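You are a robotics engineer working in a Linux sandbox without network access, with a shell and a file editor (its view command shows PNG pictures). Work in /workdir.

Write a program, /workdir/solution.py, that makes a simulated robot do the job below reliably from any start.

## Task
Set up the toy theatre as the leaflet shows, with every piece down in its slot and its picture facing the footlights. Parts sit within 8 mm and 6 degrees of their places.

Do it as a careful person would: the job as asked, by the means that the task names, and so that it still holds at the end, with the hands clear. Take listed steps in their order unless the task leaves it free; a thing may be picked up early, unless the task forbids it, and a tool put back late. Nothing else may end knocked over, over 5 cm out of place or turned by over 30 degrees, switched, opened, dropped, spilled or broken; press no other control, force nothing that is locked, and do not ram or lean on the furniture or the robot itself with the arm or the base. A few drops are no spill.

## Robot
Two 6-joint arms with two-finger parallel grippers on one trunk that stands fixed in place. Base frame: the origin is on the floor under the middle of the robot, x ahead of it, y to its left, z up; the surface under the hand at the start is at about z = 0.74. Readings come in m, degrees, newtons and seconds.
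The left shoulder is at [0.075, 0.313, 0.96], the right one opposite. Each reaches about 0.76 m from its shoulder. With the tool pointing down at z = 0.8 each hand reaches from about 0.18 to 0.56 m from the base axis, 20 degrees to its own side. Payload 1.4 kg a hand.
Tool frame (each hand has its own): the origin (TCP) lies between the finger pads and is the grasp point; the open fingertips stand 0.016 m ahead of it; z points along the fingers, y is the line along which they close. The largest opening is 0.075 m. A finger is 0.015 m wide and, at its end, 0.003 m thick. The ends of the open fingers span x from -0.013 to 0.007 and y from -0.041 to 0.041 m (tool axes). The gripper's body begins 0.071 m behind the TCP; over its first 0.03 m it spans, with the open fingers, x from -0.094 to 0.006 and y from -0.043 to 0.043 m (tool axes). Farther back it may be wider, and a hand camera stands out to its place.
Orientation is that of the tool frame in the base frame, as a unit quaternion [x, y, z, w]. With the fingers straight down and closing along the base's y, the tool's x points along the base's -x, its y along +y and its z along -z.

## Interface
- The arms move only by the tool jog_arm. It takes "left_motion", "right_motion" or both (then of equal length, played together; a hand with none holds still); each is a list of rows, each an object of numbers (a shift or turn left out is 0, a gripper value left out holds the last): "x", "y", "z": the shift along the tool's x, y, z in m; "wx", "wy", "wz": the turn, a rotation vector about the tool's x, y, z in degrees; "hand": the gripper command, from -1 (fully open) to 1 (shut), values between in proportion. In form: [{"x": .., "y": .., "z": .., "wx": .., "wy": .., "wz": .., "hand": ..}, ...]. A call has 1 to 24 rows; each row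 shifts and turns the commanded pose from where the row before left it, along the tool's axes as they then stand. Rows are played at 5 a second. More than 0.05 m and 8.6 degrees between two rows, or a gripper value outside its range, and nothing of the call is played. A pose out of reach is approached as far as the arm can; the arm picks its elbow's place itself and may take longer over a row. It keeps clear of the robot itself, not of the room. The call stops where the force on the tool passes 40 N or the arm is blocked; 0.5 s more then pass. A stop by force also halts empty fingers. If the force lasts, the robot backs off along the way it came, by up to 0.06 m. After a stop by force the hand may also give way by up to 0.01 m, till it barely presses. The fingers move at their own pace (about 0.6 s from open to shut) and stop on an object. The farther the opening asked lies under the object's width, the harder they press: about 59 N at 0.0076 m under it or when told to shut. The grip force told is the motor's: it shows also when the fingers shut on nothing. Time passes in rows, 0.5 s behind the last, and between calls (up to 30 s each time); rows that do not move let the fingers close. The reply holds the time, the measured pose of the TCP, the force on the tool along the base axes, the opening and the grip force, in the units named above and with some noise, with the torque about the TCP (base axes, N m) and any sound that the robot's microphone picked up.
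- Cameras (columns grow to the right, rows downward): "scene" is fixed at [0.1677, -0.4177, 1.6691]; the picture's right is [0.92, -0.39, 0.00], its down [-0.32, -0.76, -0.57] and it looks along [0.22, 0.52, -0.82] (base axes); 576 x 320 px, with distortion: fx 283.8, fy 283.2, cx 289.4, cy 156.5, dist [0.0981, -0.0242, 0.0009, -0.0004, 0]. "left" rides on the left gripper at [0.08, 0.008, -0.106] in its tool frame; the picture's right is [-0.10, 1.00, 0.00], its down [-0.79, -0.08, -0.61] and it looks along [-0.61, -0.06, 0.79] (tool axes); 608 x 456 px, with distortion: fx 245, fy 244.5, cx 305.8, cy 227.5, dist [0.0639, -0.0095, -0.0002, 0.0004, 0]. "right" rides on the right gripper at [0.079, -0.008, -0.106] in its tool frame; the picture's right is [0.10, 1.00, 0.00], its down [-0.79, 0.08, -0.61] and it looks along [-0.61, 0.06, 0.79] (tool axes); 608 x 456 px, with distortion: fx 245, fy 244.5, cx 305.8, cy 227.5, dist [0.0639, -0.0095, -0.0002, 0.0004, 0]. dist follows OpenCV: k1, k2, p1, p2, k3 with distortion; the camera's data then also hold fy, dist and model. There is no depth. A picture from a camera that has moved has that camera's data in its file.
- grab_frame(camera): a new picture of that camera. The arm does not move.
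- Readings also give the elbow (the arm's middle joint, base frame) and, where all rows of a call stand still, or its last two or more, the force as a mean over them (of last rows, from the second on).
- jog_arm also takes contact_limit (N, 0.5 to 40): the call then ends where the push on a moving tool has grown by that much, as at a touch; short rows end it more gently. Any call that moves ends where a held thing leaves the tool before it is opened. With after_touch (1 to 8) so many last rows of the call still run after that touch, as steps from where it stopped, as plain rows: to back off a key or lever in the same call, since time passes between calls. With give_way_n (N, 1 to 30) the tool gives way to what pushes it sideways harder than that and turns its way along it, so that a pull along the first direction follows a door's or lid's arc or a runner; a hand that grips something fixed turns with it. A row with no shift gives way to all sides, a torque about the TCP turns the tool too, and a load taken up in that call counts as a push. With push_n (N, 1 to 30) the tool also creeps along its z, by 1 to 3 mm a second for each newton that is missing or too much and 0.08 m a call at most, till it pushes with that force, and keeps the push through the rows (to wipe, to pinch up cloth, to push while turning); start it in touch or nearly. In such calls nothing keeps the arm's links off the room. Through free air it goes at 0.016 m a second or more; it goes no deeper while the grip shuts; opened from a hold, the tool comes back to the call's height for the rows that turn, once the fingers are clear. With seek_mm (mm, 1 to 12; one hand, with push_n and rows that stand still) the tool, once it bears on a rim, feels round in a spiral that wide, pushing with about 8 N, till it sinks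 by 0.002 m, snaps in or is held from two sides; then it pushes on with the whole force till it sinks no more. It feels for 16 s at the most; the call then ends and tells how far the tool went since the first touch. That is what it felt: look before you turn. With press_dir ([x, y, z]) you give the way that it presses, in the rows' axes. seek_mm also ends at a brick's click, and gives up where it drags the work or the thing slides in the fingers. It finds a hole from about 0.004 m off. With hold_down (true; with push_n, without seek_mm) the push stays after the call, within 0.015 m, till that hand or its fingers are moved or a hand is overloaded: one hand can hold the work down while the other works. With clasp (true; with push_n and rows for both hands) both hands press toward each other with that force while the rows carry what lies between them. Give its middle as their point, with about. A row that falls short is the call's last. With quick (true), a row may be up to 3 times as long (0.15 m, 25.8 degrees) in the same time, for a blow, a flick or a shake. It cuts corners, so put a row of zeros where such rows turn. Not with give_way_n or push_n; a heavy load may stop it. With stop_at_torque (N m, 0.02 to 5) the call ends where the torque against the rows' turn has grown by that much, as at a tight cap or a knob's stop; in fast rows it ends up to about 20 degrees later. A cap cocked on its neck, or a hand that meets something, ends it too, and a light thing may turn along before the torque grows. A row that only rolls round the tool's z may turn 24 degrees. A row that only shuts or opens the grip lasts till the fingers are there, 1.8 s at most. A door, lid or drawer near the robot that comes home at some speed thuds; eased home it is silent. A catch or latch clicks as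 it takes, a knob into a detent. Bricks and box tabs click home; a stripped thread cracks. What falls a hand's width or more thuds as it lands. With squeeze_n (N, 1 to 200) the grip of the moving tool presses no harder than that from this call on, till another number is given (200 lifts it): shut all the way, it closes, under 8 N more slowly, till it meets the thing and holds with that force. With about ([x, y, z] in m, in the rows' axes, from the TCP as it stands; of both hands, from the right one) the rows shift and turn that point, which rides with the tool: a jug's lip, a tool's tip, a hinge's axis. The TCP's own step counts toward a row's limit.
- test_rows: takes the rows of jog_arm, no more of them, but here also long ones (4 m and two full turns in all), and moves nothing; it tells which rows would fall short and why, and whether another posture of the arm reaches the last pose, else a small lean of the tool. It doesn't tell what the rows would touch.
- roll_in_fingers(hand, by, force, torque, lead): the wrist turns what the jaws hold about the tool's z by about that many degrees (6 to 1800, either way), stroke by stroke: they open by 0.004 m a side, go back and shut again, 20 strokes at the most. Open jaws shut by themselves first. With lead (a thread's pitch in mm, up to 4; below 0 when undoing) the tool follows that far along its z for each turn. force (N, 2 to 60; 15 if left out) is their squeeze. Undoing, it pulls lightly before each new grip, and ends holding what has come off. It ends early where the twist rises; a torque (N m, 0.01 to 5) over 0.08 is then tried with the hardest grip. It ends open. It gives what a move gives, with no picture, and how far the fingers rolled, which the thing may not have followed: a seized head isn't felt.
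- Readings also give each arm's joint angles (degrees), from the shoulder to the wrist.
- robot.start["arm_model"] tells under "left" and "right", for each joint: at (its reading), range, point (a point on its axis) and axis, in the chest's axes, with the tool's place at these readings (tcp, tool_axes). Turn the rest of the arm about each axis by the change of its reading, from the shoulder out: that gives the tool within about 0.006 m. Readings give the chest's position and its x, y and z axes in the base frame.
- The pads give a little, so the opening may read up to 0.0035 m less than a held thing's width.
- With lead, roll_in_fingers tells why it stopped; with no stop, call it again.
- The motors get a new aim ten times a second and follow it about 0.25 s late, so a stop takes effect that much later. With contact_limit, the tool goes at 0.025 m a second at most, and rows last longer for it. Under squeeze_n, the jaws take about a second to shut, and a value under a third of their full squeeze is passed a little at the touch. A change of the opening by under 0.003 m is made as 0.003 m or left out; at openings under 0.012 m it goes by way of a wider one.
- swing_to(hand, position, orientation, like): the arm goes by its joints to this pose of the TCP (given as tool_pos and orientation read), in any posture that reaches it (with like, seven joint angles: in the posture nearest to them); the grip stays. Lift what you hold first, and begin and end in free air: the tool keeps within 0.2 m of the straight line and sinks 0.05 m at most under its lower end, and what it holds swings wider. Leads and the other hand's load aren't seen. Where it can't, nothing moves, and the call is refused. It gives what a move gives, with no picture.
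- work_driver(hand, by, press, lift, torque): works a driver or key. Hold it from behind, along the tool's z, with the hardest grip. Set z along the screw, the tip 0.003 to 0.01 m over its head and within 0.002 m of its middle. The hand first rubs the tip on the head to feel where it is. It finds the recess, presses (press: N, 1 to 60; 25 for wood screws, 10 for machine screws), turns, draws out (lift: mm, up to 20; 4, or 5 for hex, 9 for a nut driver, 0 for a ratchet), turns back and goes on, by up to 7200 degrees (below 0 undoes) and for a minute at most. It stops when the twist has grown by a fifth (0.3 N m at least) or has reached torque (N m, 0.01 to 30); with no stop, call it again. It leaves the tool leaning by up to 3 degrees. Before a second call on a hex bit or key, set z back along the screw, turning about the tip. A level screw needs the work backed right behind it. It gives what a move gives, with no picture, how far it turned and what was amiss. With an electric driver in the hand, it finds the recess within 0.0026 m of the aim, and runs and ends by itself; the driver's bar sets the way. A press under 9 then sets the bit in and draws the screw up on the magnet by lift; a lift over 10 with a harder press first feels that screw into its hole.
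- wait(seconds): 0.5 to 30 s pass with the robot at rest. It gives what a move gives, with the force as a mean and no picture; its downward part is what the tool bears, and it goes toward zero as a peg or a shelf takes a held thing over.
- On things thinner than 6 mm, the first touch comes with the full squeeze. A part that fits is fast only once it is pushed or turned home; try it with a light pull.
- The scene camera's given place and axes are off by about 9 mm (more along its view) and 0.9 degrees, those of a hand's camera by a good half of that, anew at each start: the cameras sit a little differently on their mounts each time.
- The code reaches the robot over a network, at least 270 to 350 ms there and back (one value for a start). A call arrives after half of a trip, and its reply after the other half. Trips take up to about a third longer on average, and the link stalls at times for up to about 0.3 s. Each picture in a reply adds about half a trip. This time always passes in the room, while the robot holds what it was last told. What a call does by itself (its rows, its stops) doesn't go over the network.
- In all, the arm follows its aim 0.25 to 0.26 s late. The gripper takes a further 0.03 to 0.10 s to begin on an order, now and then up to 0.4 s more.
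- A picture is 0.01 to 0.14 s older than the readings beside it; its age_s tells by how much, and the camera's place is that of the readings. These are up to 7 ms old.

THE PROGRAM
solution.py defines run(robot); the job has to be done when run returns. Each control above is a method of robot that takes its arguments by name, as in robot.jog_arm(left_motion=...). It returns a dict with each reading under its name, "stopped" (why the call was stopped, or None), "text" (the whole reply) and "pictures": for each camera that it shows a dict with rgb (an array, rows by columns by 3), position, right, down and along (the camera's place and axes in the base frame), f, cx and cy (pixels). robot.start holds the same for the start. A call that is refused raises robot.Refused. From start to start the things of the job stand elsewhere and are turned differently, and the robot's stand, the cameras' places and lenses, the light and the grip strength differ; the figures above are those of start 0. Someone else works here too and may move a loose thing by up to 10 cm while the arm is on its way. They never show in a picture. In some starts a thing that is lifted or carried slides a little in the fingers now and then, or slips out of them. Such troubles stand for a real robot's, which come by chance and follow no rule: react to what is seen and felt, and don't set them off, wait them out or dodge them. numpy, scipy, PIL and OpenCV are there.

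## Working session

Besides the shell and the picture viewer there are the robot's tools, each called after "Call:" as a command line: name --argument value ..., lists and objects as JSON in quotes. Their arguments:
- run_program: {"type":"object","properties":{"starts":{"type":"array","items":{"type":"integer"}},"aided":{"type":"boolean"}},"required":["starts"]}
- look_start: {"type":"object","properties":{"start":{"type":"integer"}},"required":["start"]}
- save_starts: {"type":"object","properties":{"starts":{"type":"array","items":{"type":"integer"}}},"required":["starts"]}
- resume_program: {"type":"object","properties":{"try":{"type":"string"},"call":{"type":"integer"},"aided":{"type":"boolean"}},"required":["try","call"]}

Start 0 reads:
time_s: 0.0
left_tool_pos: [0.2361, 0.4863, 1.0232]
left_orientation: [-0.003, 1.0, 0.007, -0.002]
left_force: [-0.3, -0.5, 0.5]
left_moment: [-0.02, -0.03, 0.02]
left_finger_gap: 0.075
left_finger_force: 0.1
left_joint angles: [-39.9, 3.9, 0.0, 90.7, 85.0, 90.7, -39.6]
left_elbow: [0.0889, 0.324, 1.223]
right_tool_pos: [0.2625, -0.0717, 1.0255]
right_orientation: [-0.002, 1.0, 0.003, 0.001]
right_force: [0.2, -0.3, -0.1]
right_moment: [0.03, 0.01, 0.01]
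right_finger_gap: 0.075
right_finger_force: 0.1
right_joint angles: [42.7, 14.9, 0.0, 77.3, 87.5, 89.8, 42.5]
right_elbow: [0.125, -0.2399, 1.2149]
chest position: [-0.0, 0.0001, 0.96]
chest axes: [[1.0, 0.0, 0.0], [0.0, 1.0, 0.0], [0.0, 0.0, 1.0]]
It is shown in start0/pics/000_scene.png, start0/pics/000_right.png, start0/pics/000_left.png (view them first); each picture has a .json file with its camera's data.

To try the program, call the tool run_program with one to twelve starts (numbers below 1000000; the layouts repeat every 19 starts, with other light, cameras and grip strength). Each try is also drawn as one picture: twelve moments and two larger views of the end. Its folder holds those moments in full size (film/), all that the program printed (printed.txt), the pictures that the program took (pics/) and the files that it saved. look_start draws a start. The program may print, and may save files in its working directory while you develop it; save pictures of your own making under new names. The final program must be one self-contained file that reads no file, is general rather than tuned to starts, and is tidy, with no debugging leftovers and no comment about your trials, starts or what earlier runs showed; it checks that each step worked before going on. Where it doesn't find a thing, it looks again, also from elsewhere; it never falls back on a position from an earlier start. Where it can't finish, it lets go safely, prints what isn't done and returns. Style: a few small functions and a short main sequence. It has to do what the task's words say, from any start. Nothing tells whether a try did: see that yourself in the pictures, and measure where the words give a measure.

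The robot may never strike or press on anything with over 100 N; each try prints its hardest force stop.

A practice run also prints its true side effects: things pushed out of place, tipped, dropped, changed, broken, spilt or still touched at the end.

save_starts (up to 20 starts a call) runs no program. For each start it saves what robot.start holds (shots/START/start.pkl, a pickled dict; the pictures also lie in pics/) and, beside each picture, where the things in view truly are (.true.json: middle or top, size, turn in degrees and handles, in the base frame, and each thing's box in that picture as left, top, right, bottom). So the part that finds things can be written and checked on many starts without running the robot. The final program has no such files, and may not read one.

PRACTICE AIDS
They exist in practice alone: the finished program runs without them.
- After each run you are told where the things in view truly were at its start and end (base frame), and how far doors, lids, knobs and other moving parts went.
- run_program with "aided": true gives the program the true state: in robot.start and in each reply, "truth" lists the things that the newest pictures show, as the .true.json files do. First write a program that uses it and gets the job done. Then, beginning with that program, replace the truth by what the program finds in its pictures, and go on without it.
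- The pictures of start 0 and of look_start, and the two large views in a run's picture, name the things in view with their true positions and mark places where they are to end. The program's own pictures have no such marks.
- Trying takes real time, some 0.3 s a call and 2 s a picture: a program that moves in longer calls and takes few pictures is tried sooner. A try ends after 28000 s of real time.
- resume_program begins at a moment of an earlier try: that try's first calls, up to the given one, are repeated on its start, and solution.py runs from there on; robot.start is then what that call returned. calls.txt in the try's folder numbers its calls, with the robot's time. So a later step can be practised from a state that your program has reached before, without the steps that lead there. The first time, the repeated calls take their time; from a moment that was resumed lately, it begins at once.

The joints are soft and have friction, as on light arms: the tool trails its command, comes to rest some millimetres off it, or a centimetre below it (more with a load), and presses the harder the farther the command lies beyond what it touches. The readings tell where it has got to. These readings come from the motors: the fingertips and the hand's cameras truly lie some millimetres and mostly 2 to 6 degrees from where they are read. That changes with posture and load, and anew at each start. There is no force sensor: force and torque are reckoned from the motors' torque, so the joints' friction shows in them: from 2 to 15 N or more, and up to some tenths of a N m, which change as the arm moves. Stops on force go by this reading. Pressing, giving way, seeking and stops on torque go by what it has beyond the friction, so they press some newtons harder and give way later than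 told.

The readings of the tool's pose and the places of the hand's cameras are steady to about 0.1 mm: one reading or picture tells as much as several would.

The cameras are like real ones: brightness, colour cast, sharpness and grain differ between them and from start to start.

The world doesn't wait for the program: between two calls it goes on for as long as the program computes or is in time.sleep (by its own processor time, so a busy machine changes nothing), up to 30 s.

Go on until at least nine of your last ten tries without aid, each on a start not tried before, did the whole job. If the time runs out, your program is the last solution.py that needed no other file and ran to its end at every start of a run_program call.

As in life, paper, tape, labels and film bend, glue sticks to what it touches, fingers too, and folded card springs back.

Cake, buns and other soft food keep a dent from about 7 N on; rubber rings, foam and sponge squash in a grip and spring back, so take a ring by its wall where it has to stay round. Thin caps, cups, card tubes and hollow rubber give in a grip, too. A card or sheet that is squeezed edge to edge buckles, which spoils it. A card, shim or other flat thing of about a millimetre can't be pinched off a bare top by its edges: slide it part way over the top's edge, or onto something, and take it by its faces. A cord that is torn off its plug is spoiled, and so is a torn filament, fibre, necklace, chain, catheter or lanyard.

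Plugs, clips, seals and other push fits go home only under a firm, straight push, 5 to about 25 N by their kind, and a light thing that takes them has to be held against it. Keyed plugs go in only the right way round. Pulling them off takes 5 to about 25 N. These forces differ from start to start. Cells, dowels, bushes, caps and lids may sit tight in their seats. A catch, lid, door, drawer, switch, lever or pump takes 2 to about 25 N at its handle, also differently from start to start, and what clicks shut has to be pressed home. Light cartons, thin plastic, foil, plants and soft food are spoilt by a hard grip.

```bash
cd /workdir; ls -laR . | head -50; cat start0/pics/*.json; nproc; free -g; python3 -c "import cv2, scipy, numpy; print(cv2.__version__, scipy.__version__, numpy.__version__)"
```

```text
.:
total 16
drwxr-xr-x  4 agent agent 4096 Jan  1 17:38 .
drwxr-xr-x 22 root  root  4096 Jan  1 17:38 ..
drwxr-xr-x  2 agent agent 4096 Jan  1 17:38 pics
drwxr-xr-x  3 agent agent 4096 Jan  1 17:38 start0

./pics:
total 8
drwxr-xr-x 2 agent agent 4096 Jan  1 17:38 .
drwxr-xr-x 4 agent agent 4096 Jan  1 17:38 ..

./start0:
total 12
drwxr-xr-x 3 agent agent 4096 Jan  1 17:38 .
drwxr-xr-x 4 agent agent 4096 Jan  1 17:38 ..
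drwxr-xr-x 2 agent agent 4096 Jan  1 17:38 pics

./start0/pics:
total 1076
drwxr-xr-x 2 agent agent   4096 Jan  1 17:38 .
drwxr-xr-x 3 agent agent   4096 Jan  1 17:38 ..
-rw-r--r-- 1 agent agent    275 Jan  1  1970 000_left.json
-rw-r--r-- 1 agent agent 342004 Jan  1  1970 000_left.png
-rw-r--r-- 1 agent agent    277 Jan  1  1970 000_right.json
-rw-r--r-- 1 agent agent 402345 Jan  1  1970 000_right.png
-rw-r--r-- 1 agent agent    277 Jan  1  1970 000_scene.json
-rw-r--r-- 1 agent agent 330986 Jan  1  1970 000_scene.png
{"position": [0.157, 0.492, 1.1291], "right": [0.0913, 0.9958, 0.0118], "down": [0.7894, -0.0796, 0.6088], "along": [0.6071, -0.0463, -0.7933], "f": 245.0, "cx": 305.8, "cy": 227.5, "fy": 244.5, "dist": [0.0639, -0.0095, -0.0002, 0.0004, 0], "model": "radial", "age_s": 0.13}{"position": [0.1833, -0.0808, 1.1306], "right": [-0.1013, 0.9948, 0.0051], "down": [0.786, 0.0769, 0.6133], "along": [0.6098, 0.0662, -0.7898], "f": 245.0, "cx": 305.8, "cy": 227.5, "fy": 244.5, "dist": [0.0639, -0.0095, -0.0002, 0.0004, 0], "model": "radial", "age_s": 0.131}{"position": [0.1677, -0.4177, 1.6691], "right": [0.9193, -0.3936, 0.0], "down": [-0.324, -0.7568, -0.5677], "along": [0.2235, 0.5219, -0.8232], "f": 283.8, "cx": 289.4, "cy": 156.5, "fy": 283.2, "dist": [0.0981, -0.0242, 0.0009, -0.0004, 0], "model": "radial", "age_s": 0.135}2
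               total        used        free      shared  buff/cache   available
Mem:               3           0           3           0           0           3
Swap:              0           0           0
4.12.0 1.16.1 2.3.5
```

View /workdir/start0/pics/000_scene.png

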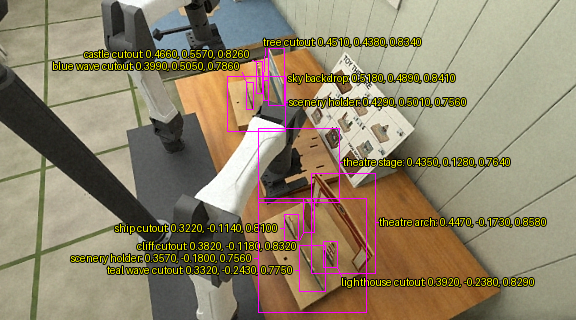

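View /workdir/start0/pics/000_right.png

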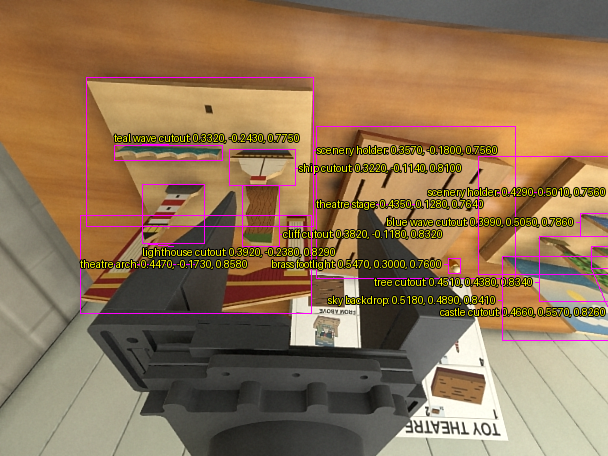

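View /workdir/start0/pics/000_left.png

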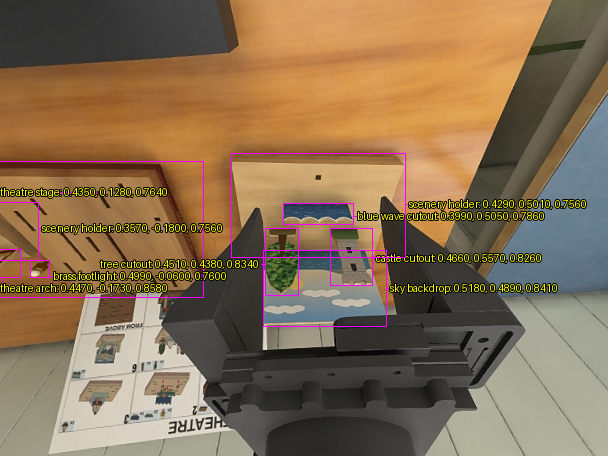

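Call:
save_starts --starts '[0,1,2,3,4,5,6,7,8,9,10,11,12,13,14,15,16,17,18]'

```text
shots/0: start.pkl, pics/000_scene.true.json, pics/000_right.true.json, pics/000_left.true.json
shots/1: start.pkl, pics/000_scene.true.json, pics/000_right.true.json, pics/000_left.true.json
shots/2: start.pkl, pics/000_scene.true.json, pics/000_right.true.json, pics/000_left.true.json
shots/3: start.pkl, pics/000_scene.true.json, pics/000_right.true.json, pics/000_left.true.json
shots/4: start.pkl, pics/000_scene.true.json, pics/000_right.true.json, pics/000_left.true.json
shots/5: start.pkl, pics/000_scene.true.json, pics/000_right.true.json, pics/000_left.true.json
shots/6: start.pkl, pics/000_scene.true.json, pics/000_right.true.json, pics/000_left.true.json
shots/7: start.pkl, pics/000_scene.true.json, pics/000_right.true.json, pics/000_left.true.json
shots/8: start.pkl, pics/000_scene.true.json, pics/000_right.true.json, pics/000_left.true.json
shots/9: start.pkl, pics/000_scene.true.json, pics/000_right.true.json, pics/000_left.true.json
shots/10: start.pkl, pics/000_scene.true.json, pics/000_right.true.json, pics/000_left.true.json
shots/11: start.pkl, pics/000_scene.true.json, pics/000_right.true.json, pics/000_left.true.json
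shots/12: start.pkl, pics/000_scene.true.json, pics/000_right.true.json, pics/000_left.true.json
shots/13: start.pkl, pics/000_scene.true.json, pics/000_right.true.json, pics/000_left.true.json
shots/14: start.pkl, pics/000_scene.true.json, pics/000_right.true.json, pics/000_left.true.json
shots/15: start.pkl, pics/000_scene.true.json, pics/000_right.true.json, pics/000_left.true.json
shots/16: start.pkl, pics/000_scene.true.json, pics/000_right.true.json, pics/000_left.true.json
shots/17: start.pkl, pics/000_scene.true.json, pics/000_right.true.json, pics/000_left.true.json
shots/18: start.pkl, pics/000_scene.true.json, pics/000_right.true.json, pics/000_left.true.json
```

```bash
cd /workdir; ls -la shots/0 shots/0/pics; cat shots/0/pics/*.true.json; python3 -c "
import pickle
d=pickle.load(open('shots/0/start.pkl','rb'))
for k,v in d.items():
    if k=='pictures':
        for c,p in v.items(): print(c,{a:(b.shape if hasattr(b,'shape') else b) for a,b in p.items()})
    else: print(k,repr(v))
"
```

```text
shots/0:
total 2184
drwxr-xr-x  3 agent agent    4096 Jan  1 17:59 .
drwxr-xr-x 21 agent agent    4096 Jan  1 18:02 ..
drwxr-xr-x  2 agent agent    4096 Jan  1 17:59 pics
-rw-r--r--  1 agent agent 2221442 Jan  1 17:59 start.pkl

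shots/0/pics:
total 1084
drwxr-xr-x 2 agent agent   4096 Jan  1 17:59 .
drwxr-xr-x 3 agent agent   4096 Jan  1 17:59 ..
-rw-r--r-- 1 agent agent    275 Jan  1  1970 000_left.json
-rw-r--r-- 1 agent agent 344544 Jan  1  1970 000_left.png
-rw-r--r-- 1 agent agent   2311 Jan  1  1970 000_left.true.json
-rw-r--r-- 1 agent agent    277 Jan  1  1970 000_right.json
-rw-r--r-- 1 agent agent 400223 Jan  1  1970 000_right.png
-rw-r--r-- 1 agent agent   2428 Jan  1  1970 000_right.true.json
-rw-r--r-- 1 agent agent    277 Jan  1  1970 000_scene.json
-rw-r--r-- 1 agent agent 324289 Jan  1  1970 000_scene.png
-rw-r--r-- 1 agent agent   2396 Jan  1  1970 000_scene.true.json
{"time_s": 0.0, "things": [{"name": "theatre stage", "centre": [0.435, 0.128, 0.764], "size": [0.28, 0.235, 0.048], "yaw": 174.0, "tilt": 0, "foot_top_z": [0.74, 0.788], "box": [-11, 161, 203, 297]}, {"name": "blue wave cutout", "centre": [0.399, 0.505, 0.786], "size": [0.116, 0.005, 0.072], "yaw": -98.0, "tilt": 0, "foot_top_z": [0.75, 0.822], "box": [283, 203, 353, 224]}, {"name": "ship cutout", "centre": [0.322, -0.114, 0.81], "size": [0.09, 0.005, 0.12], "yaw": -85.0, "tilt": 0, "foot_top_z": [0.75, 0.87]}, {"name": "teal wave cutout", "centre": [0.332, -0.243, 0.775], "size": [0.132, 0.005, 0.051], "yaw": -85.0, "tilt": 0, "foot_top_z": [0.75, 0.801]}, {"name": "lighthouse cutout", "centre": [0.392, -0.238, 0.829], "size": [0.054, 0.005, 0.158], "yaw": -85.0, "tilt": 0, "foot_top_z": [0.75, 0.908]}, {"name": "castle cutout", "centre": [0.466, 0.557, 0.826], "size": [0.054, 0.005, 0.152], "yaw": -98.0, "tilt": 0, "foot_top_z": [0.75, 0.902], "box": [330, 228, 372, 285]}, {"name": "tree cutout", "centre": [0.451, 0.438, 0.834], "size": [0.056, 0.005, 0.168], "yaw": -98.0, "tilt": 0, "foot_top_z": [0.75, 0.918],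 "box": [265, 228, 298, 295]}, {"name": "cliff cutout", "centre": [0.382, -0.118, 0.832], "size": [0.054, 0.005, 0.164], "yaw": -85.0, "tilt": 0, "foot_top_z": [0.75, 0.914]}, {"name": "sky backdrop", "centre": [0.518, 0.489, 0.841], "size": [0.23, 0.005, 0.182], "yaw": -98.0, "tilt": 0, "foot_top_z": [0.75, 0.932], "box": [263, 250, 386, 326]}, {"name": "theatre arch", "centre": [0.447, -0.173, 0.858], "size": [0.27, 0.005, 0.216], "yaw": -85.0, "tilt": 0, "foot_top_z": [0.75, 0.966], "box": [-11, 249, 20, 277]}, {"name": "brass footlight", "centre": [0.547, 0.3, 0.76], "size": [0.018, 0.018, 0.04], "yaw": 51.0, "tilt": 0, "foot_top_z": [0.74, 0.78]}, {"name": "brass footlight", "centre": [0.499, -0.06, 0.76], "size": [0.018, 0.018, 0.04], "yaw": -116.0, "tilt": 0, "foot_top_z": [0.74, 0.78], "box": [30, 260, 49, 277]}, {"name": "scenery holder", "centre": [0.357, -0.18, 0.756], "size": [0.275, 0.22, 0.032], "yaw": -85.0, "tilt": 0, "foot_top_z": [0.74, 0.772], "box": [-11, 202, 38, 260]}, {"name": "scenery holder", "centre": [0.429, 0.501, 0.756], "size": [0.275, 0.22, 0.032], "yaw": -98.0, "tilt": 0, "foot_top_z": [0.74, 0.772], "box": [231, 153, 405, 257]}]}{"time_s": 0.0, "things": [{"name": "theatre stage", "centre": [0.435, 0.128, 0.764], "size": [0.28, 0.235, 0.048], "yaw": 174.0, "tilt": 0, "foot_top_z": [0.74, 0.788], "box": [316, 126, 515, 278]}, {"name": "blue wave cutout", "centre": [0.399, 0.505, 0.786], "size": [0.116, 0.005, 0.072], "yaw": -98.0, "tilt": 0, "foot_top_z": [0.75, 0.822], "box": [580, 213, 623, 236]}, {"name": "ship cutout", "centre": [0.322, -0.114, 0.81], "size": [0.09, 0.005, 0.12], "yaw": -85.0, "tilt": 0, "foot_top_z": [0.75, 0.87], "box": [229, 149, 295, 185]}, {"name": "teal wave cutout", "centre": [0.332, -0.243, 0.775], "size": [0.132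, 0.005, 0.051], "yaw": -85.0, "tilt": 0, "foot_top_z": [0.75, 0.801], "box": [114, 145, 222, 160]}, {"name": "lighthouse cutout", "centre": [0.392, -0.238, 0.829], "size": [0.054, 0.005, 0.158], "yaw": -85.0, "tilt": 0, "foot_top_z": [0.75, 0.908], "box": [142, 184, 204, 243]}, {"name": "castle cutout", "centre": [0.466, 0.557, 0.826], "size": [0.054, 0.005, 0.152], "yaw": -98.0, "tilt": 0, "foot_top_z": [0.75, 0.902], "box": [591, 246, 623, 268]}, {"name": "tree cutout", "centre": [0.451, 0.438, 0.834], "size": [0.056, 0.005, 0.168], "yaw": -98.0, "tilt": 0, "foot_top_z": [0.75, 0.918], "box": [539, 236, 624, 301]}, {"name": "cliff cutout", "centre": [0.382, -0.118, 0.832], "size": [0.054, 0.005, 0.164], "yaw": -85.0, "tilt": 0, "foot_top_z": [0.75, 0.914], "box": [242, 185, 279, 246]}, {"name": "sky backdrop", "centre": [0.518, 0.489, 0.841], "size": [0.23, 0.005, 0.182], "yaw": -98.0, "tilt": 0, "foot_top_z": [0.75, 0.932], "box": [502, 256, 625, 340]}, {"name": "theatre arch", "centre": [0.447, -0.173, 0.858], "size": [0.27, 0.005, 0.216], "yaw": -85.0, "tilt": 0, "foot_top_z": [0.75, 0.966], "box": [80, 215, 311, 313]}, {"name": "brass footlight", "centre": [0.547, 0.3, 0.76], "size": [0.018, 0.018, 0.04], "yaw": 51.0, "tilt": 0, "foot_top_z": [0.74, 0.78], "box": [448, 258, 460, 273]}, {"name": "brass footlight", "centre": [0.499, -0.06, 0.76], "size": [0.018, 0.018, 0.04], "yaw": -116.0, "tilt": 0, "foot_top_z": [0.74, 0.78]}, {"name": "scenery holder", "centre": [0.357, -0.18, 0.756], "size": [0.275, 0.22, 0.032], "yaw": -85.0, "tilt": 0, "foot_top_z": [0.74, 0.772], "box": [86, 77, 313, 226]}, {"name": "scenery holder", "centre": [0.429, 0.501, 0.756], "size": [0.275, 0.22, 0.032], "yaw": -98.0, "tilt": 0, "foot_top_z": [0.74, 0.772], "box": [478, 156, 624, 274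]}]}{"time_s": 0.0, "things": [{"name": "theatre stage", "centre": [0.435, 0.128, 0.764], "size": [0.28, 0.235, 0.048], "yaw": 174.0, "tilt": 0, "foot_top_z": [0.74, 0.788], "box": [258, 128, 339, 202]}, {"name": "blue wave cutout", "centre": [0.399, 0.505, 0.786], "size": [0.116, 0.005, 0.072], "yaw": -98.0, "tilt": 0, "foot_top_z": [0.75, 0.822], "box": [246, 82, 253, 109]}, {"name": "ship cutout", "centre": [0.322, -0.114, 0.81], "size": [0.09, 0.005, 0.12], "yaw": -85.0, "tilt": 0, "foot_top_z": [0.75, 0.87], "box": [284, 214, 298, 240]}, {"name": "teal wave cutout", "centre": [0.332, -0.243, 0.775], "size": [0.132, 0.005, 0.051], "yaw": -85.0, "tilt": 0, "foot_top_z": [0.75, 0.801], "box": [299, 245, 325, 291]}, {"name": "lighthouse cutout", "centre": [0.392, -0.238, 0.829], "size": [0.054, 0.005, 0.158], "yaw": -85.0, "tilt": 0, "foot_top_z": [0.75, 0.908], "box": [323, 241, 337, 267]}, {"name": "castle cutout", "centre": [0.466, 0.557, 0.826], "size": [0.054, 0.005, 0.152], "yaw": -98.0, "tilt": 0, "foot_top_z": [0.75, 0.902], "box": [256, 61, 262, 93]}, {"name": "tree cutout", "centre": [0.451, 0.438, 0.834], "size": [0.056, 0.005, 0.168], "yaw": -98.0, "tilt": 0, "foot_top_z": [0.75, 0.918], "box": [263, 80, 268, 100]}, {"name": "cliff cutout", "centre": [0.382, -0.118, 0.832], "size": [0.054, 0.005, 0.164], "yaw": -85.0, "tilt": 0, "foot_top_z": [0.75, 0.914], "box": [303, 198, 314, 232]}, {"name": "sky backdrop", "centre": [0.518, 0.489, 0.841], "size": [0.23, 0.005, 0.182], "yaw": -98.0, "tilt": 0, "foot_top_z": [0.75, 0.932], "box": [268, 48, 284, 105]}, {"name": "theatre arch", "centre": [0.447, -0.173, 0.858], "size": [0.27, 0.005, 0.216], "yaw": -85.0, "tilt": 0, "foot_top_z": [0.75, 0.966], "box": [311, 173, 375, 273]}, {"name": "brass footlight", "centre":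 [0.547, 0.3, 0.76], "size": [0.018, 0.018, 0.04], "yaw": 51.0, "tilt": 0, "foot_top_z": [0.74, 0.78]}, {"name": "brass footlight", "centre": [0.499, -0.06, 0.76], "size": [0.018, 0.018, 0.04], "yaw": -116.0, "tilt": 0, "foot_top_z": [0.74, 0.78]}, {"name": "scenery holder", "centre": [0.357, -0.18, 0.756], "size": [0.275, 0.22, 0.032], "yaw": -85.0, "tilt": 0, "foot_top_z": [0.74, 0.772], "box": [258, 198, 366, 312]}, {"name": "scenery holder", "centre": [0.429, 0.501, 0.756], "size": [0.275, 0.22, 0.032], "yaw": -98.0, "tilt": 0, "foot_top_z": [0.74, 0.772], "box": [227, 76, 285, 131]}]}stopped None
text 'time_s: 0.0\nleft_tool_pos: [0.2361, 0.4863, 1.0232]\nleft_orientation: [-0.003, 1.0, 0.007, -0.002]\nleft_force: [-0.3, -0.5, 0.5]\nleft_moment: [-0.02, -0.03, 0.02]\nleft_finger_gap: 0.075\nleft_finger_force: 0.1\nleft_joint angles: [-39.9, 3.9, 0.0, 90.7, 85.0, 90.7, -39.6]\nleft_elbow: [0.0889, 0.324, 1.223]\nright_tool_pos: [0.2625, -0.0717, 1.0255]\nright_orientation: [-0.002, 1.0, 0.003, 0.001]\nright_force: [0.2, -0.3, -0.1]\nright_moment: [0.03, 0.01, 0.01]\nright_finger_gap: 0.075\nright_finger_force: 0.1\nright_joint angles: [42.7, 14.9, 0.0, 77.3, 87.5, 89.8, 42.5]\nright_elbow: [0.125, -0.2399, 1.2149]\nchest position: [-0.0, 0.0001, 0.96]\nchest axes: [[1.0, 0.0, 0.0], [0.0, 1.0, 0.0], [0.0, 0.0, 1.0]]'
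time_s 0.0
left_tool_pos [0.2361, 0.4863, 1.0232]
left_orientation [-0.003, 1.0, 0.007, -0.002]
left_force [-0.3, -0.5, 0.5]
left_moment [-0.02, -0.03, 0.02]
left_finger_gap 0.075
left_finger_force 0.1
left_joint angles [-39.9, 3.9, 0.0, 90.7, 85.0, 90.7, -39.6]
left_elbow [0.0889, 0.324, 1.223]
right_tool_pos [0.2625, -0.0717, 1.0255]
right_orientation [-0.002, 1.0, 0.003, 0.001]
right_force [0.2, -0.3, -0.1]
right_moment [0.03, 0.01, 0.01]
right_finger_gap 0.075
right_finger_force 0.1
right_joint angles [42.7, 14.9, 0.0, 77.3, 87.5, 89.8, 42.5]
right_elbow [0.125, -0.2399, 1.2149]
chest position [-0.0, 0.0001, 0.96]
chest axes [[1.0, 0.0, 0.0], [0.0, 1.0, 0.0], [0.0, 0.0, 1.0]]
scene {'position': (3,), 'right': (3,), 'down': (3,), 'along': (3,), 'f': 283.8, 'cx': 289.4, 'cy': 156.5, 'fy': 283.2, 'dist': (5,), 'model': 'radial', 'age_s': 0.135, 'rgb': (320, 576, 3)}
right {'position': (3,), 'right': (3,), 'down': (3,), 'along': (3,), 'f': 245.0, 'cx': 305.8, 'cy': 227.5, 'fy': 244.5, 'dist': (5,), 'model': 'radial', 'age_s': 0.131, 'rgb': (456, 608, 3)}
left {'position': (3,), 'right': (3,), 'down': (3,), 'along': (3,), 'f': 245.0, 'cx': 305.8, 'cy': 227.5, 'fy': 244.5, 'dist': (5,), 'model': 'radial', 'age_s': 0.13, 'rgb': (456, 608, 3)}
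arm_model {'left': {'at': [-39.93, 3.94, 0.0, 90.69, 85.04, 90.71, -39.55], 'range': [[-148.0, 173.0], [-88.0, 118.0], [0.0, 0.0], [2.0, 175.0], [-88.0, 88.0], [2.0, 178.0], [-118.0, 118.0]], 'point': [[0.06, 0.3, -0.0409], [0.0754, 0.3128, 0.0], [0.0754, 0.3128, 0.0], [0.0893, 0.3245, 0.2634], [0.2803, 0.4843, 0.3034], [0.3109, 0.5099, 0.2296], [0.2804, 0.4851, 0.1941]], 'axis': [[0.0, 0.0, -1.0], [-0.6418, 0.7669, 0.0], [0.0, 0.0, 0.0], [-0.6418, 0.7669, 0.0], [-0.6418, 0.7669, 0.0], [0.7669, 0.6418, 0.0057], [0.0036, -0.0131, 0.9999]], 'slides': [False, False, False, False, False, False, False], 'tcp': [0.236, 0.4865, 0.0632], 'tool_axes': [[-1.0, -0.0066, 0.0035], [-0.0065, 0.9999, 0.0132], [-0.0036, 0.0131, -0.9999]]}, 'right': {'at': [42.69, 14.89, 0.0, 77.29, 87.54, 89.79, 42.46], 'range': [[-148.0, 173.0], [-88.0, 118.0], [0.0, 0.0], [2.0, 175.0], [-88.0, 88.0], [2.0, 178.0], [-118.0, 118.0]], 'point': [[0.06, -0.3, -0.0409], [0.0747, -0.2864, 0.0], [0.0747, -0.2864, 0.0], [0.1245, -0.2404, 0.2551], [0.3062, -0.0729, 0.3058], [0.3355, -0.0459, 0.232], [0.3065, -0.0724, 0.1965]], 'axis': [[0.0, 0.0, 1.0], [-0.678, 0.735, 0.0], [0.0, 0.0, 0.0], [-0.678, 0.735, 0.0], [-0.678, 0.735, 0.0], [-0.735, -0.678, -0.0049], [0.0011, 0.0061, -1.0]], 'slides': [False, False, False, False, False, False, False], 'tcp': [0.2626, -0.0718, 0.0654], 'tool_axes': [[-1.0, -0.0041, -0.0011], [-0.0041, 1.0, 0.0061], [0.0011, 0.0061, -1.0]]}}
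```

```bash
cd /workdir; mkdir -p tmp; cat > summ.py <<'E'
import json,pickle,sys
for s in range(19):
    t=json.load(open(f'shots/{s}/pics/000_scene.true.json'))
    d=pickle.load(open(f'shots/{s}/start.pkl','rb'))
    print('==',s,d['left_tool_pos'],d['right_tool_pos'],d['chest position'], d['pictures']['scene']['position'])
    for th in t['things']:
        print('   ',th['name'],th['centre'],th['size'],th['yaw'],th['tilt'],th['foot_top_z'])
E
python3 summ.py | head -130
python3 - <<'E'
from PIL import Image
ims=[Image.open(f'/workdir/shots/{s}/pics/000_scene.png') for s in range(12)]
W=Image.new('RGB',(576*3,320*4))
for i,m in enumerate(ims): W.paste(m,((i%3)*576,(i//3)*320))
W.save('/workdir/tmp/sc.png')
E
```

```text
== 0 [0.2361, 0.4863, 1.0232] [0.2625, -0.0717, 1.0255] [-0.0, 0.0001, 0.96] [ 0.1677 -0.4177  1.6691]
    theatre stage [0.435, 0.128, 0.764] [0.28, 0.235, 0.048] 174.0 0 [0.74, 0.788]
    blue wave cutout [0.399, 0.505, 0.786] [0.116, 0.005, 0.072] -98.0 0 [0.75, 0.822]
    ship cutout [0.322, -0.114, 0.81] [0.09, 0.005, 0.12] -85.0 0 [0.75, 0.87]
    teal wave cutout [0.332, -0.243, 0.775] [0.132, 0.005, 0.051] -85.0 0 [0.75, 0.801]
    lighthouse cutout [0.392, -0.238, 0.829] [0.054, 0.005, 0.158] -85.0 0 [0.75, 0.908]
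    castle cutout [0.466, 0.557, 0.826] [0.054, 0.005, 0.152] -98.0 0 [0.75, 0.902]
    tree cutout [0.451, 0.438, 0.834] [0.056, 0.005, 0.168] -98.0 0 [0.75, 0.918]
    cliff cutout [0.382, -0.118, 0.832] [0.054, 0.005, 0.164] -85.0 0 [0.75, 0.914]
    sky backdrop [0.518, 0.489, 0.841] [0.23, 0.005, 0.182] -98.0 0 [0.75, 0.932]
    theatre arch [0.447, -0.173, 0.858] [0.27, 0.005, 0.216] -85.0 0 [0.75, 0.966]
    brass footlight [0.547, 0.3, 0.76] [0.018, 0.018, 0.04] 51.0 0 [0.74, 0.78]
    brass footlight [0.499, -0.06, 0.76] [0.018, 0.018, 0.04] -116.0 0 [0.74, 0.78]
    scenery holder [0.357, -0.18, 0.756] [0.275, 0.22, 0.032] -85.0 0 [0.74, 0.772]
    scenery holder [0.429, 0.501, 0.756] [0.275, 0.22, 0.032] -98.0 0 [0.74, 0.772]
== 1 [0.2428, 0.4856, 1.0235] [0.3068, -0.2999, 0.8845] [0.0002, 0.0001, 0.96] [0.1545 0.9369 1.8875]
    theatre stage [0.488, 0.144, 0.764] [0.28, 0.235, 0.048] -87.0 0 [0.74, 0.788]
    blue wave cutout [0.439, 0.504, 0.786] [0.116, 0.005, 0.072] -113.0 0 [0.75, 0.822]
    ship cutout [0.359, -0.135, 0.81] [0.09, 0.005, 0.12] -82.0 0 [0.75, 0.87]
    teal wave cutout [0.378, -0.262, 0.775] [0.132, 0.005, 0.051] -82.0 0 [0.75, 0.801]
    lighthouse cutout [0.437, -0.254, 0.829] [0.054, 0.005, 0.158] -82.0 0 [0.75, 0.908]
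    castle cutout [0.518, 0.535, 0.826] [0.054, 0.005, 0.152] -113.0 0 [0.75, 0.902]
    tree cutout [0.471, 0.425, 0.834] [0.056, 0.005, 0.168] -113.0 0 [0.75, 0.918]
    cliff cutout [0.42, -0.135, 0.832] [0.054, 0.005, 0.164] -82.0 0 [0.75, 0.914]
    sky backdrop [0.55, 0.457, 0.841] [0.23, 0.005, 0.182] -113.0 0 [0.75, 0.932]
    theatre arch [0.488, -0.186, 0.858] [0.27, 0.005, 0.216] -82.0 0 [0.75, 0.966]
    brass footlight [0.302, 0.157, 0.76] [0.018, 0.018, 0.04] 131.0 0 [0.74, 0.78]
    brass footlight [0.6, -0.244, 0.76] [0.018, 0.018, 0.04] -136.0 0 [0.74, 0.78]
    scenery holder [0.399, -0.199, 0.756] [0.275, 0.22, 0.032] -82.0 0 [0.74, 0.772]
    scenery holder [0.467, 0.492, 0.756] [0.275, 0.22, 0.032] -113.0 0 [0.74, 0.772]
== 2 [0.3062, 0.3002, 1.0264] [0.2053, -0.5158, 1.0263] [-0.0002, 0.0, 0.96] [-0.0772  0.8648  2.2912]
    theatre stage [0.447, -0.047, 0.764] [0.28, 0.235, 0.048] -92.0 0 [0.74, 0.788]
    blue wave cutout [0.423, 0.28, 0.786] [0.116, 0.005, 0.072] -86.0 0 [0.75, 0.822]
    ship cutout [0.449, -0.307, 0.81] [0.09, 0.005, 0.12] -108.0 0 [0.75, 0.87]
    teal wave cutout [0.409, -0.429, 0.775] [0.132, 0.005, 0.051] -108.0 0 [0.75, 0.801]
    lighthouse cutout [0.465, -0.448, 0.829] [0.054, 0.005, 0.158] -108.0 0 [0.75, 0.908]
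    castle cutout [0.479, 0.344, 0.826] [0.054, 0.005, 0.152] -86.0 0 [0.75, 0.902]
    tree cutout [0.487, 0.225, 0.834] [0.056, 0.005, 0.168] -86.0 0 [0.75, 0.918]
    cliff cutout [0.503, -0.334, 0.832] [0.054, 0.005, 0.164] -108.0 0 [0.75, 0.914]
    sky backdrop [0.543, 0.289, 0.841] [0.23, 0.005, 0.182] -86.0 0 [0.75, 0.932]
    theatre arch [0.541, -0.41, 0.858] [0.27, 0.005, 0.216] -108.0 0 [0.75, 0.966]
    brass footlight [0.597, 0.07, 0.76] [0.018, 0.018, 0.04] 112.0 0 [0.74, 0.78]
    brass footlight [0.262, -0.196, 0.76] [0.018, 0.018, 0.04] 4.0 0 [0.74, 0.78]
    scenery holder [0.453, 0.282, 0.756] [0.275, 0.22, 0.032] -86.0 0 [0.74, 0.772]
    scenery holder [0.456, -0.382, 0.756] [0.275, 0.22, 0.032] -108.0 0 [0.74, 0.772]
== 3 [0.2967, 0.1501, 1.0268] [0.2653, -0.456, 1.0236] [0.0001, -0.0001, 0.9597] [-0.0336  0.9971  2.2957]
    theatre stage [0.496, 0.095, 0.764] [0.28, 0.235, 0.048] -4.0 0 [0.74, 0.788]
    blue wave cutout [0.528, 0.389, 0.786] [0.116, 0.005, 0.072] -88.0 0 [0.75, 0.822]
    ship cutout [0.397, -0.136, 0.81] [0.09, 0.005, 0.12] -85.0 0 [0.75, 0.87]
    teal wave cutout [0.407, -0.264, 0.775] [0.132, 0.005, 0.051] -85.0 0 [0.75, 0.801]
    lighthouse cutout [0.467, -0.259, 0.829] [0.054, 0.005, 0.158] -85.0 0 [0.75, 0.908]
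    castle cutout [0.587, 0.45, 0.826] [0.054, 0.005, 0.152] -88.0 0 [0.75, 0.902]
    tree cutout [0.59, 0.33, 0.834] [0.056, 0.005, 0.168] -88.0 0 [0.75, 0.918]
    cliff cutout [0.457, -0.14, 0.832] [0.054, 0.005, 0.164] -85.0 0 [0.75, 0.914]
    sky backdrop [0.648, 0.392, 0.841] [0.23, 0.005, 0.182] -88.0 0 [0.75, 0.932]
    theatre arch [0.522, -0.194, 0.858] [0.27, 0.005, 0.216] -85.0 0 [0.75, 0.966]
    brass footlight [0.315, 0.301, 0.76] [0.018, 0.018, 0.04] 94.0 0 [0.74, 0.78]
    brass footlight [0.318, -0.291, 0.76] [0.018, 0.018, 0.04] -179.0 0 [0.74, 0.78]
    scenery holder [0.432, -0.202, 0.756] [0.275, 0.22, 0.032] -85.0 0 [0.74, 0.772]
    scenery holder [0.558, 0.389, 0.756] [0.275, 0.22, 0.032] -88.0 0 [0.74, 0.772]
== 4 [0.2716, 0.4473, 1.0214] [0.2493, -0.4742, 1.0247] [-0.0001, -0.0002, 0.9601] [-0.2281  0.9614  2.2226]
    theatre stage [0.408, 0.058, 0.764] [0.28, 0.235, 0.048] -94.0 0 [0.74, 0.788]
    blue wave cutout [0.325, 0.41, 0.786] [0.116, 0.005, 0.072] -106.0 0 [0.75, 0.822]
    ship cutout [0.414, -0.224, 0.81] [0.09, 0.005, 0.12] -74.0 0 [0.75, 0.87]
    teal wave cutout [0.45, -0.347, 0.775] [0.132, 0.005, 0.051] -74.0 0 [0.75, 0.801]
    lighthouse cutout [0.508, -0.331, 0.829] [0.054, 0.005, 0.158] -74.0 0 [0.75, 0.908]
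    castle cutout [0.399, 0.452, 0.826] [0.054, 0.005, 0.152] -106.0 0 [0.75, 0.902]
    tree cutout [0.366, 0.336, 0.834] [0.056, 0.005, 0.168] -106.0 0 [0.75, 0.918]
    cliff cutout [0.474, -0.215, 0.832] [0.054, 0.005, 0.164] -74.0 0 [0.75, 0.914]
    sky backdrop [0.44, 0.378, 0.841] [0.23, 0.005, 0.182] -106.0 0 [0.75, 0.932]
    theatre arch [0.549, -0.256, 0.858] [0.27, 0.005, 0.216] -74.0 0 [0.75, 0.966]
    brass footlight [0.563, 0.364, 0.76] [0.018, 0.018, 0.04] -67.0 0 [0.74, 0.78]
    brass footlight [0.267, -0.262, 0.76] [0.018, 0.018, 0.04] 16.0 0 [0.74, 0.78]
    scenery holder [0.353, 0.402, 0.756] [0.275, 0.22, 0.032] -106.0 0 [0.74, 0.772]
    scenery holder [0.462, -0.281, 0.756] [0.275, 0.22, 0.032] -74.0 0 [0.74, 0.772]
== 5 [0.3056, 0.3005, 1.0272] [0.2836, -0.1724, 1.0265] [0.0, 0.0001, 0.9601] [ 0.1587 -0.1681  1.8637]
    theatre stage [0.425, 0.0, 0.764] [0.28, 0.235, 0.048] -85.0 0 [0.74, 0.788]
    blue wave cutout [0.339, 0.327, 0.786] [0.116, 0.005, 0.072] -78.0 0 [0.75, 0.822]
    ship cutout [0.311, -0.29, 0.81] [0.09, 0.005, 0.12] -80.0 0 [0.75, 0.87]
    teal wave cutout [0.334, -0.417, 0.775] [0.132, 0.005, 0.051] -80.0 0 [0.75, 0.801]
    lighthouse cutout [0.393, -0.406, 0.829] [0.054, 0.005, 0.158] -80.0 0 [0.75, 0.908]
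    castle cutout [0.385, 0.398, 0.826] [0.054, 0.005, 0.152] -78.0 0 [0.75, 0.902]
    tree cutout [0.409, 0.281, 0.834] [0.056, 0.005, 0.168] -78.0 0 [0.75, 0.918]
    cliff cutout [0.372, -0.288, 0.832] [0.054, 0.005, 0.164] -80.0 0 [0.75, 0.914]
    sky backdrop [0.456, 0.352, 0.841] [0.23, 0.005, 0.182] -78.0 0 [0.75, 0.932]
    theatre arch [0.442, -0.336, 0.858] [0.27, 0.005, 0.216] -80.0 0 [0.75, 0.966]
    brass footlight [0.248, -0.161, 0.76] [0.018, 0.018, 0.04] 13.0 0 [0.74, 0.78]
    scenery holder [0.368, 0.334, 0.756] [0.275, 0.22, 0.032] -78.0 0 [0.74, 0.772]
    scenery holder [0.353, -0.352, 0.756] [0.275, 0.22, 0.032] -80.0 0 [0.74, 0.772]
== 6 [0.3113, 0.2976, 1.027] [0.3029, -0.2519, 1.0258] [0.0, -0.0003, 0.9598] [ 0.0398 -0.0109  1.4942]
    theatre stage [0.401, -0.002, 0.764] [0.28, 0.235, 0.048] -89.0 0 [0.74, 0.788]
    blue wave cutout [0.348, 0.357, 0.786] [0.116, 0.005, 0.072] -98.0 0 [0.75, 0.822]
    ship cutout [0.424, -0.278, 0.81] [0.09, 0.005, 0.12] -78.0 0 [0.75, 0.87]
    teal wave cutout [0.45, -0.404, 0.775] [0.132, 0.005, 0.051] -78.0 0 [0.75, 0.801]
    lighthouse cutout [0.509, -0.392, 0.829] [0.054, 0.005, 0.158] -78.0 0 [0.75, 0.908]
    castle cutout [0.416, 0.408, 0.826] [0.054, 0.005, 0.152] -98.0 0 [0.75, 0.902]
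    tree cutout [0.399, 0.289, 0.834] [0.056, 0.005, 0.168] -98.0 0 [0.75, 0.918]
    cliff cutout [0.484, -0.274, 0.832] [0.054, 0.005, 0.164] -78.0 0 [0.75, 0.914]
    sky backdrop [0.467, 0.34, 0.841] [0.23, 0.005, 0.182] -98.0 0 [0.75, 0.932]
    theatre arch [0.555, -0.32, 0.858] [0.27, 0.005, 0.216] -78.0 0 [0.75, 0.966]
    brass footlight [0.557, 0.238, 0.76] [0.018, 0.018, 0.04] 28.0 0 [0.74, 0.78]
    brass footlight [0.26, -0.327, 0.76] [0.018, 0.018, 0.04] 87.0 0 [0.74, 0.78]
    scenery holder [0.378, 0.353, 0.756] [0.275, 0.22, 0.032] -98.0 0 [0.74, 0.772]
    scenery holder [0.467, -0.339, 0.756] [0.275, 0.22, 0.032] -78.0 0 [0.74, 0.772]
== 7 [0.3054, 0.3014, 1.0221] [0.3214, -0.2397, 1.0231] [-0.0003, 0.0002, 0.9599] [ 0.2052 -0.5572  1.7143]
    theatre stage [0.511, -0.059, 0.764] [0.28, 0.235, 0.048] -87.0 0 [0.74, 0.788]
    blue wave cutout [0.468, 0.289, 0.786] [0.116, 0.005, 0.072] -101.0 0 [0.75, 0.822]
    ship cutout [0.416, -0.338, 0.81] [0.09, 0.005, 0.12] -86.0 0 [0.75, 0.87]
    teal wave cutout [0.425, -0.467, 0.775] [0.132, 0.005, 0.051] -86.0 0 [0.75, 0.801]
    lighthouse cutout [0.485, -0.463, 0.829] [0.054, 0.005, 0.158] -86.0 0 [0.75, 0.908]
    castle cutout [0.539, 0.337, 0.826] [0.054, 0.005, 0.152] -101.0 0 [0.75, 0.902]
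    tree cutout [0.516, 0.219, 0.834] [0.056, 0.005, 0.168] -101.0 0 [0.75, 0.918]
    cliff cutout [0.477, -0.343, 0.832] [0.054, 0.005, 0.164] -86.0 0 [0.75, 0.914]
    sky backdrop [0.586, 0.266, 0.841] [0.23, 0.005, 0.182] -101.0 0 [0.75, 0.932]
    theatre arch [0.54, -0.399, 0.858] [0.27, 0.005, 0.216] -86.0 0 [0.75, 0.966]
    brass footlight [0.34, 0.319, 0.76] [0.018, 0.018, 0.04] 0.0 0 [0.74, 0.78]
    brass footlight [0.325, -0.189, 0.76] [0.018, 0.018, 0.04] 88.0 0 [0.74, 0.78]
    scenery holder [0.498, 0.283, 0.756] [0.275, 0.22, 0.032] -101.0 0 [0.74, 0.772]
    scenery holder [0.451, -0.405, 0.756] [0.275, 0.22, 0.032] -86.0 0 [0.74, 0.772]
== 8 [0.2955, 0.1535, 1.0266] [0.2831, -0.4349, 1.0279] [-0.0, 0.0, 0.9602] [-0.0905  1.4549  1.8939]
    theatre stage [0.509, 0.148, 0.764] [0.28, 0.235, 0.048] -172.0 0 [0.74, 0.788]
    blue wave cutout [0.381, 0.49, 0.786] [0.116, 0.005, 0.072] -88.0 0 [0.75, 0.822]
    ship cutout [0.385, -0.123, 0.81] [0.09, 0.005, 0.12] -90.0 0 [0.75, 0.87]
    teal wave cutout [0.385, -0.252, 0.775] [0.132, 0.005, 0.051] -90.0 0 [0.75, 0.801]
    lighthouse cutout [0.445, -0.252, 0.829] [0.054, 0.005, 0.158] -90.0 0 [0.75, 0.908]
    castle cutout [0.438, 0.552, 0.826] [0.054, 0.005, 0.152] -88.0 0 [0.75, 0.902]
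    tree cutout [0.443, 0.432, 0.834] [0.056, 0.005, 0.168] -88.0 0 [0.75, 0.918]
    cliff cutout [0.445, -0.132, 0.832] [0.054, 0.005, 0.164] -90.0 0 [0.75, 0.914]
    sky backdrop [0.501, 0.495, 0.841] [0.23, 0.005, 0.182] -88.0 0 [0.75, 0.932]
    theatre arch [0.505, -0.193, 0.858] [0.27, 0.005, 0.216] -90.0 0 [0.75, 0.966]
```

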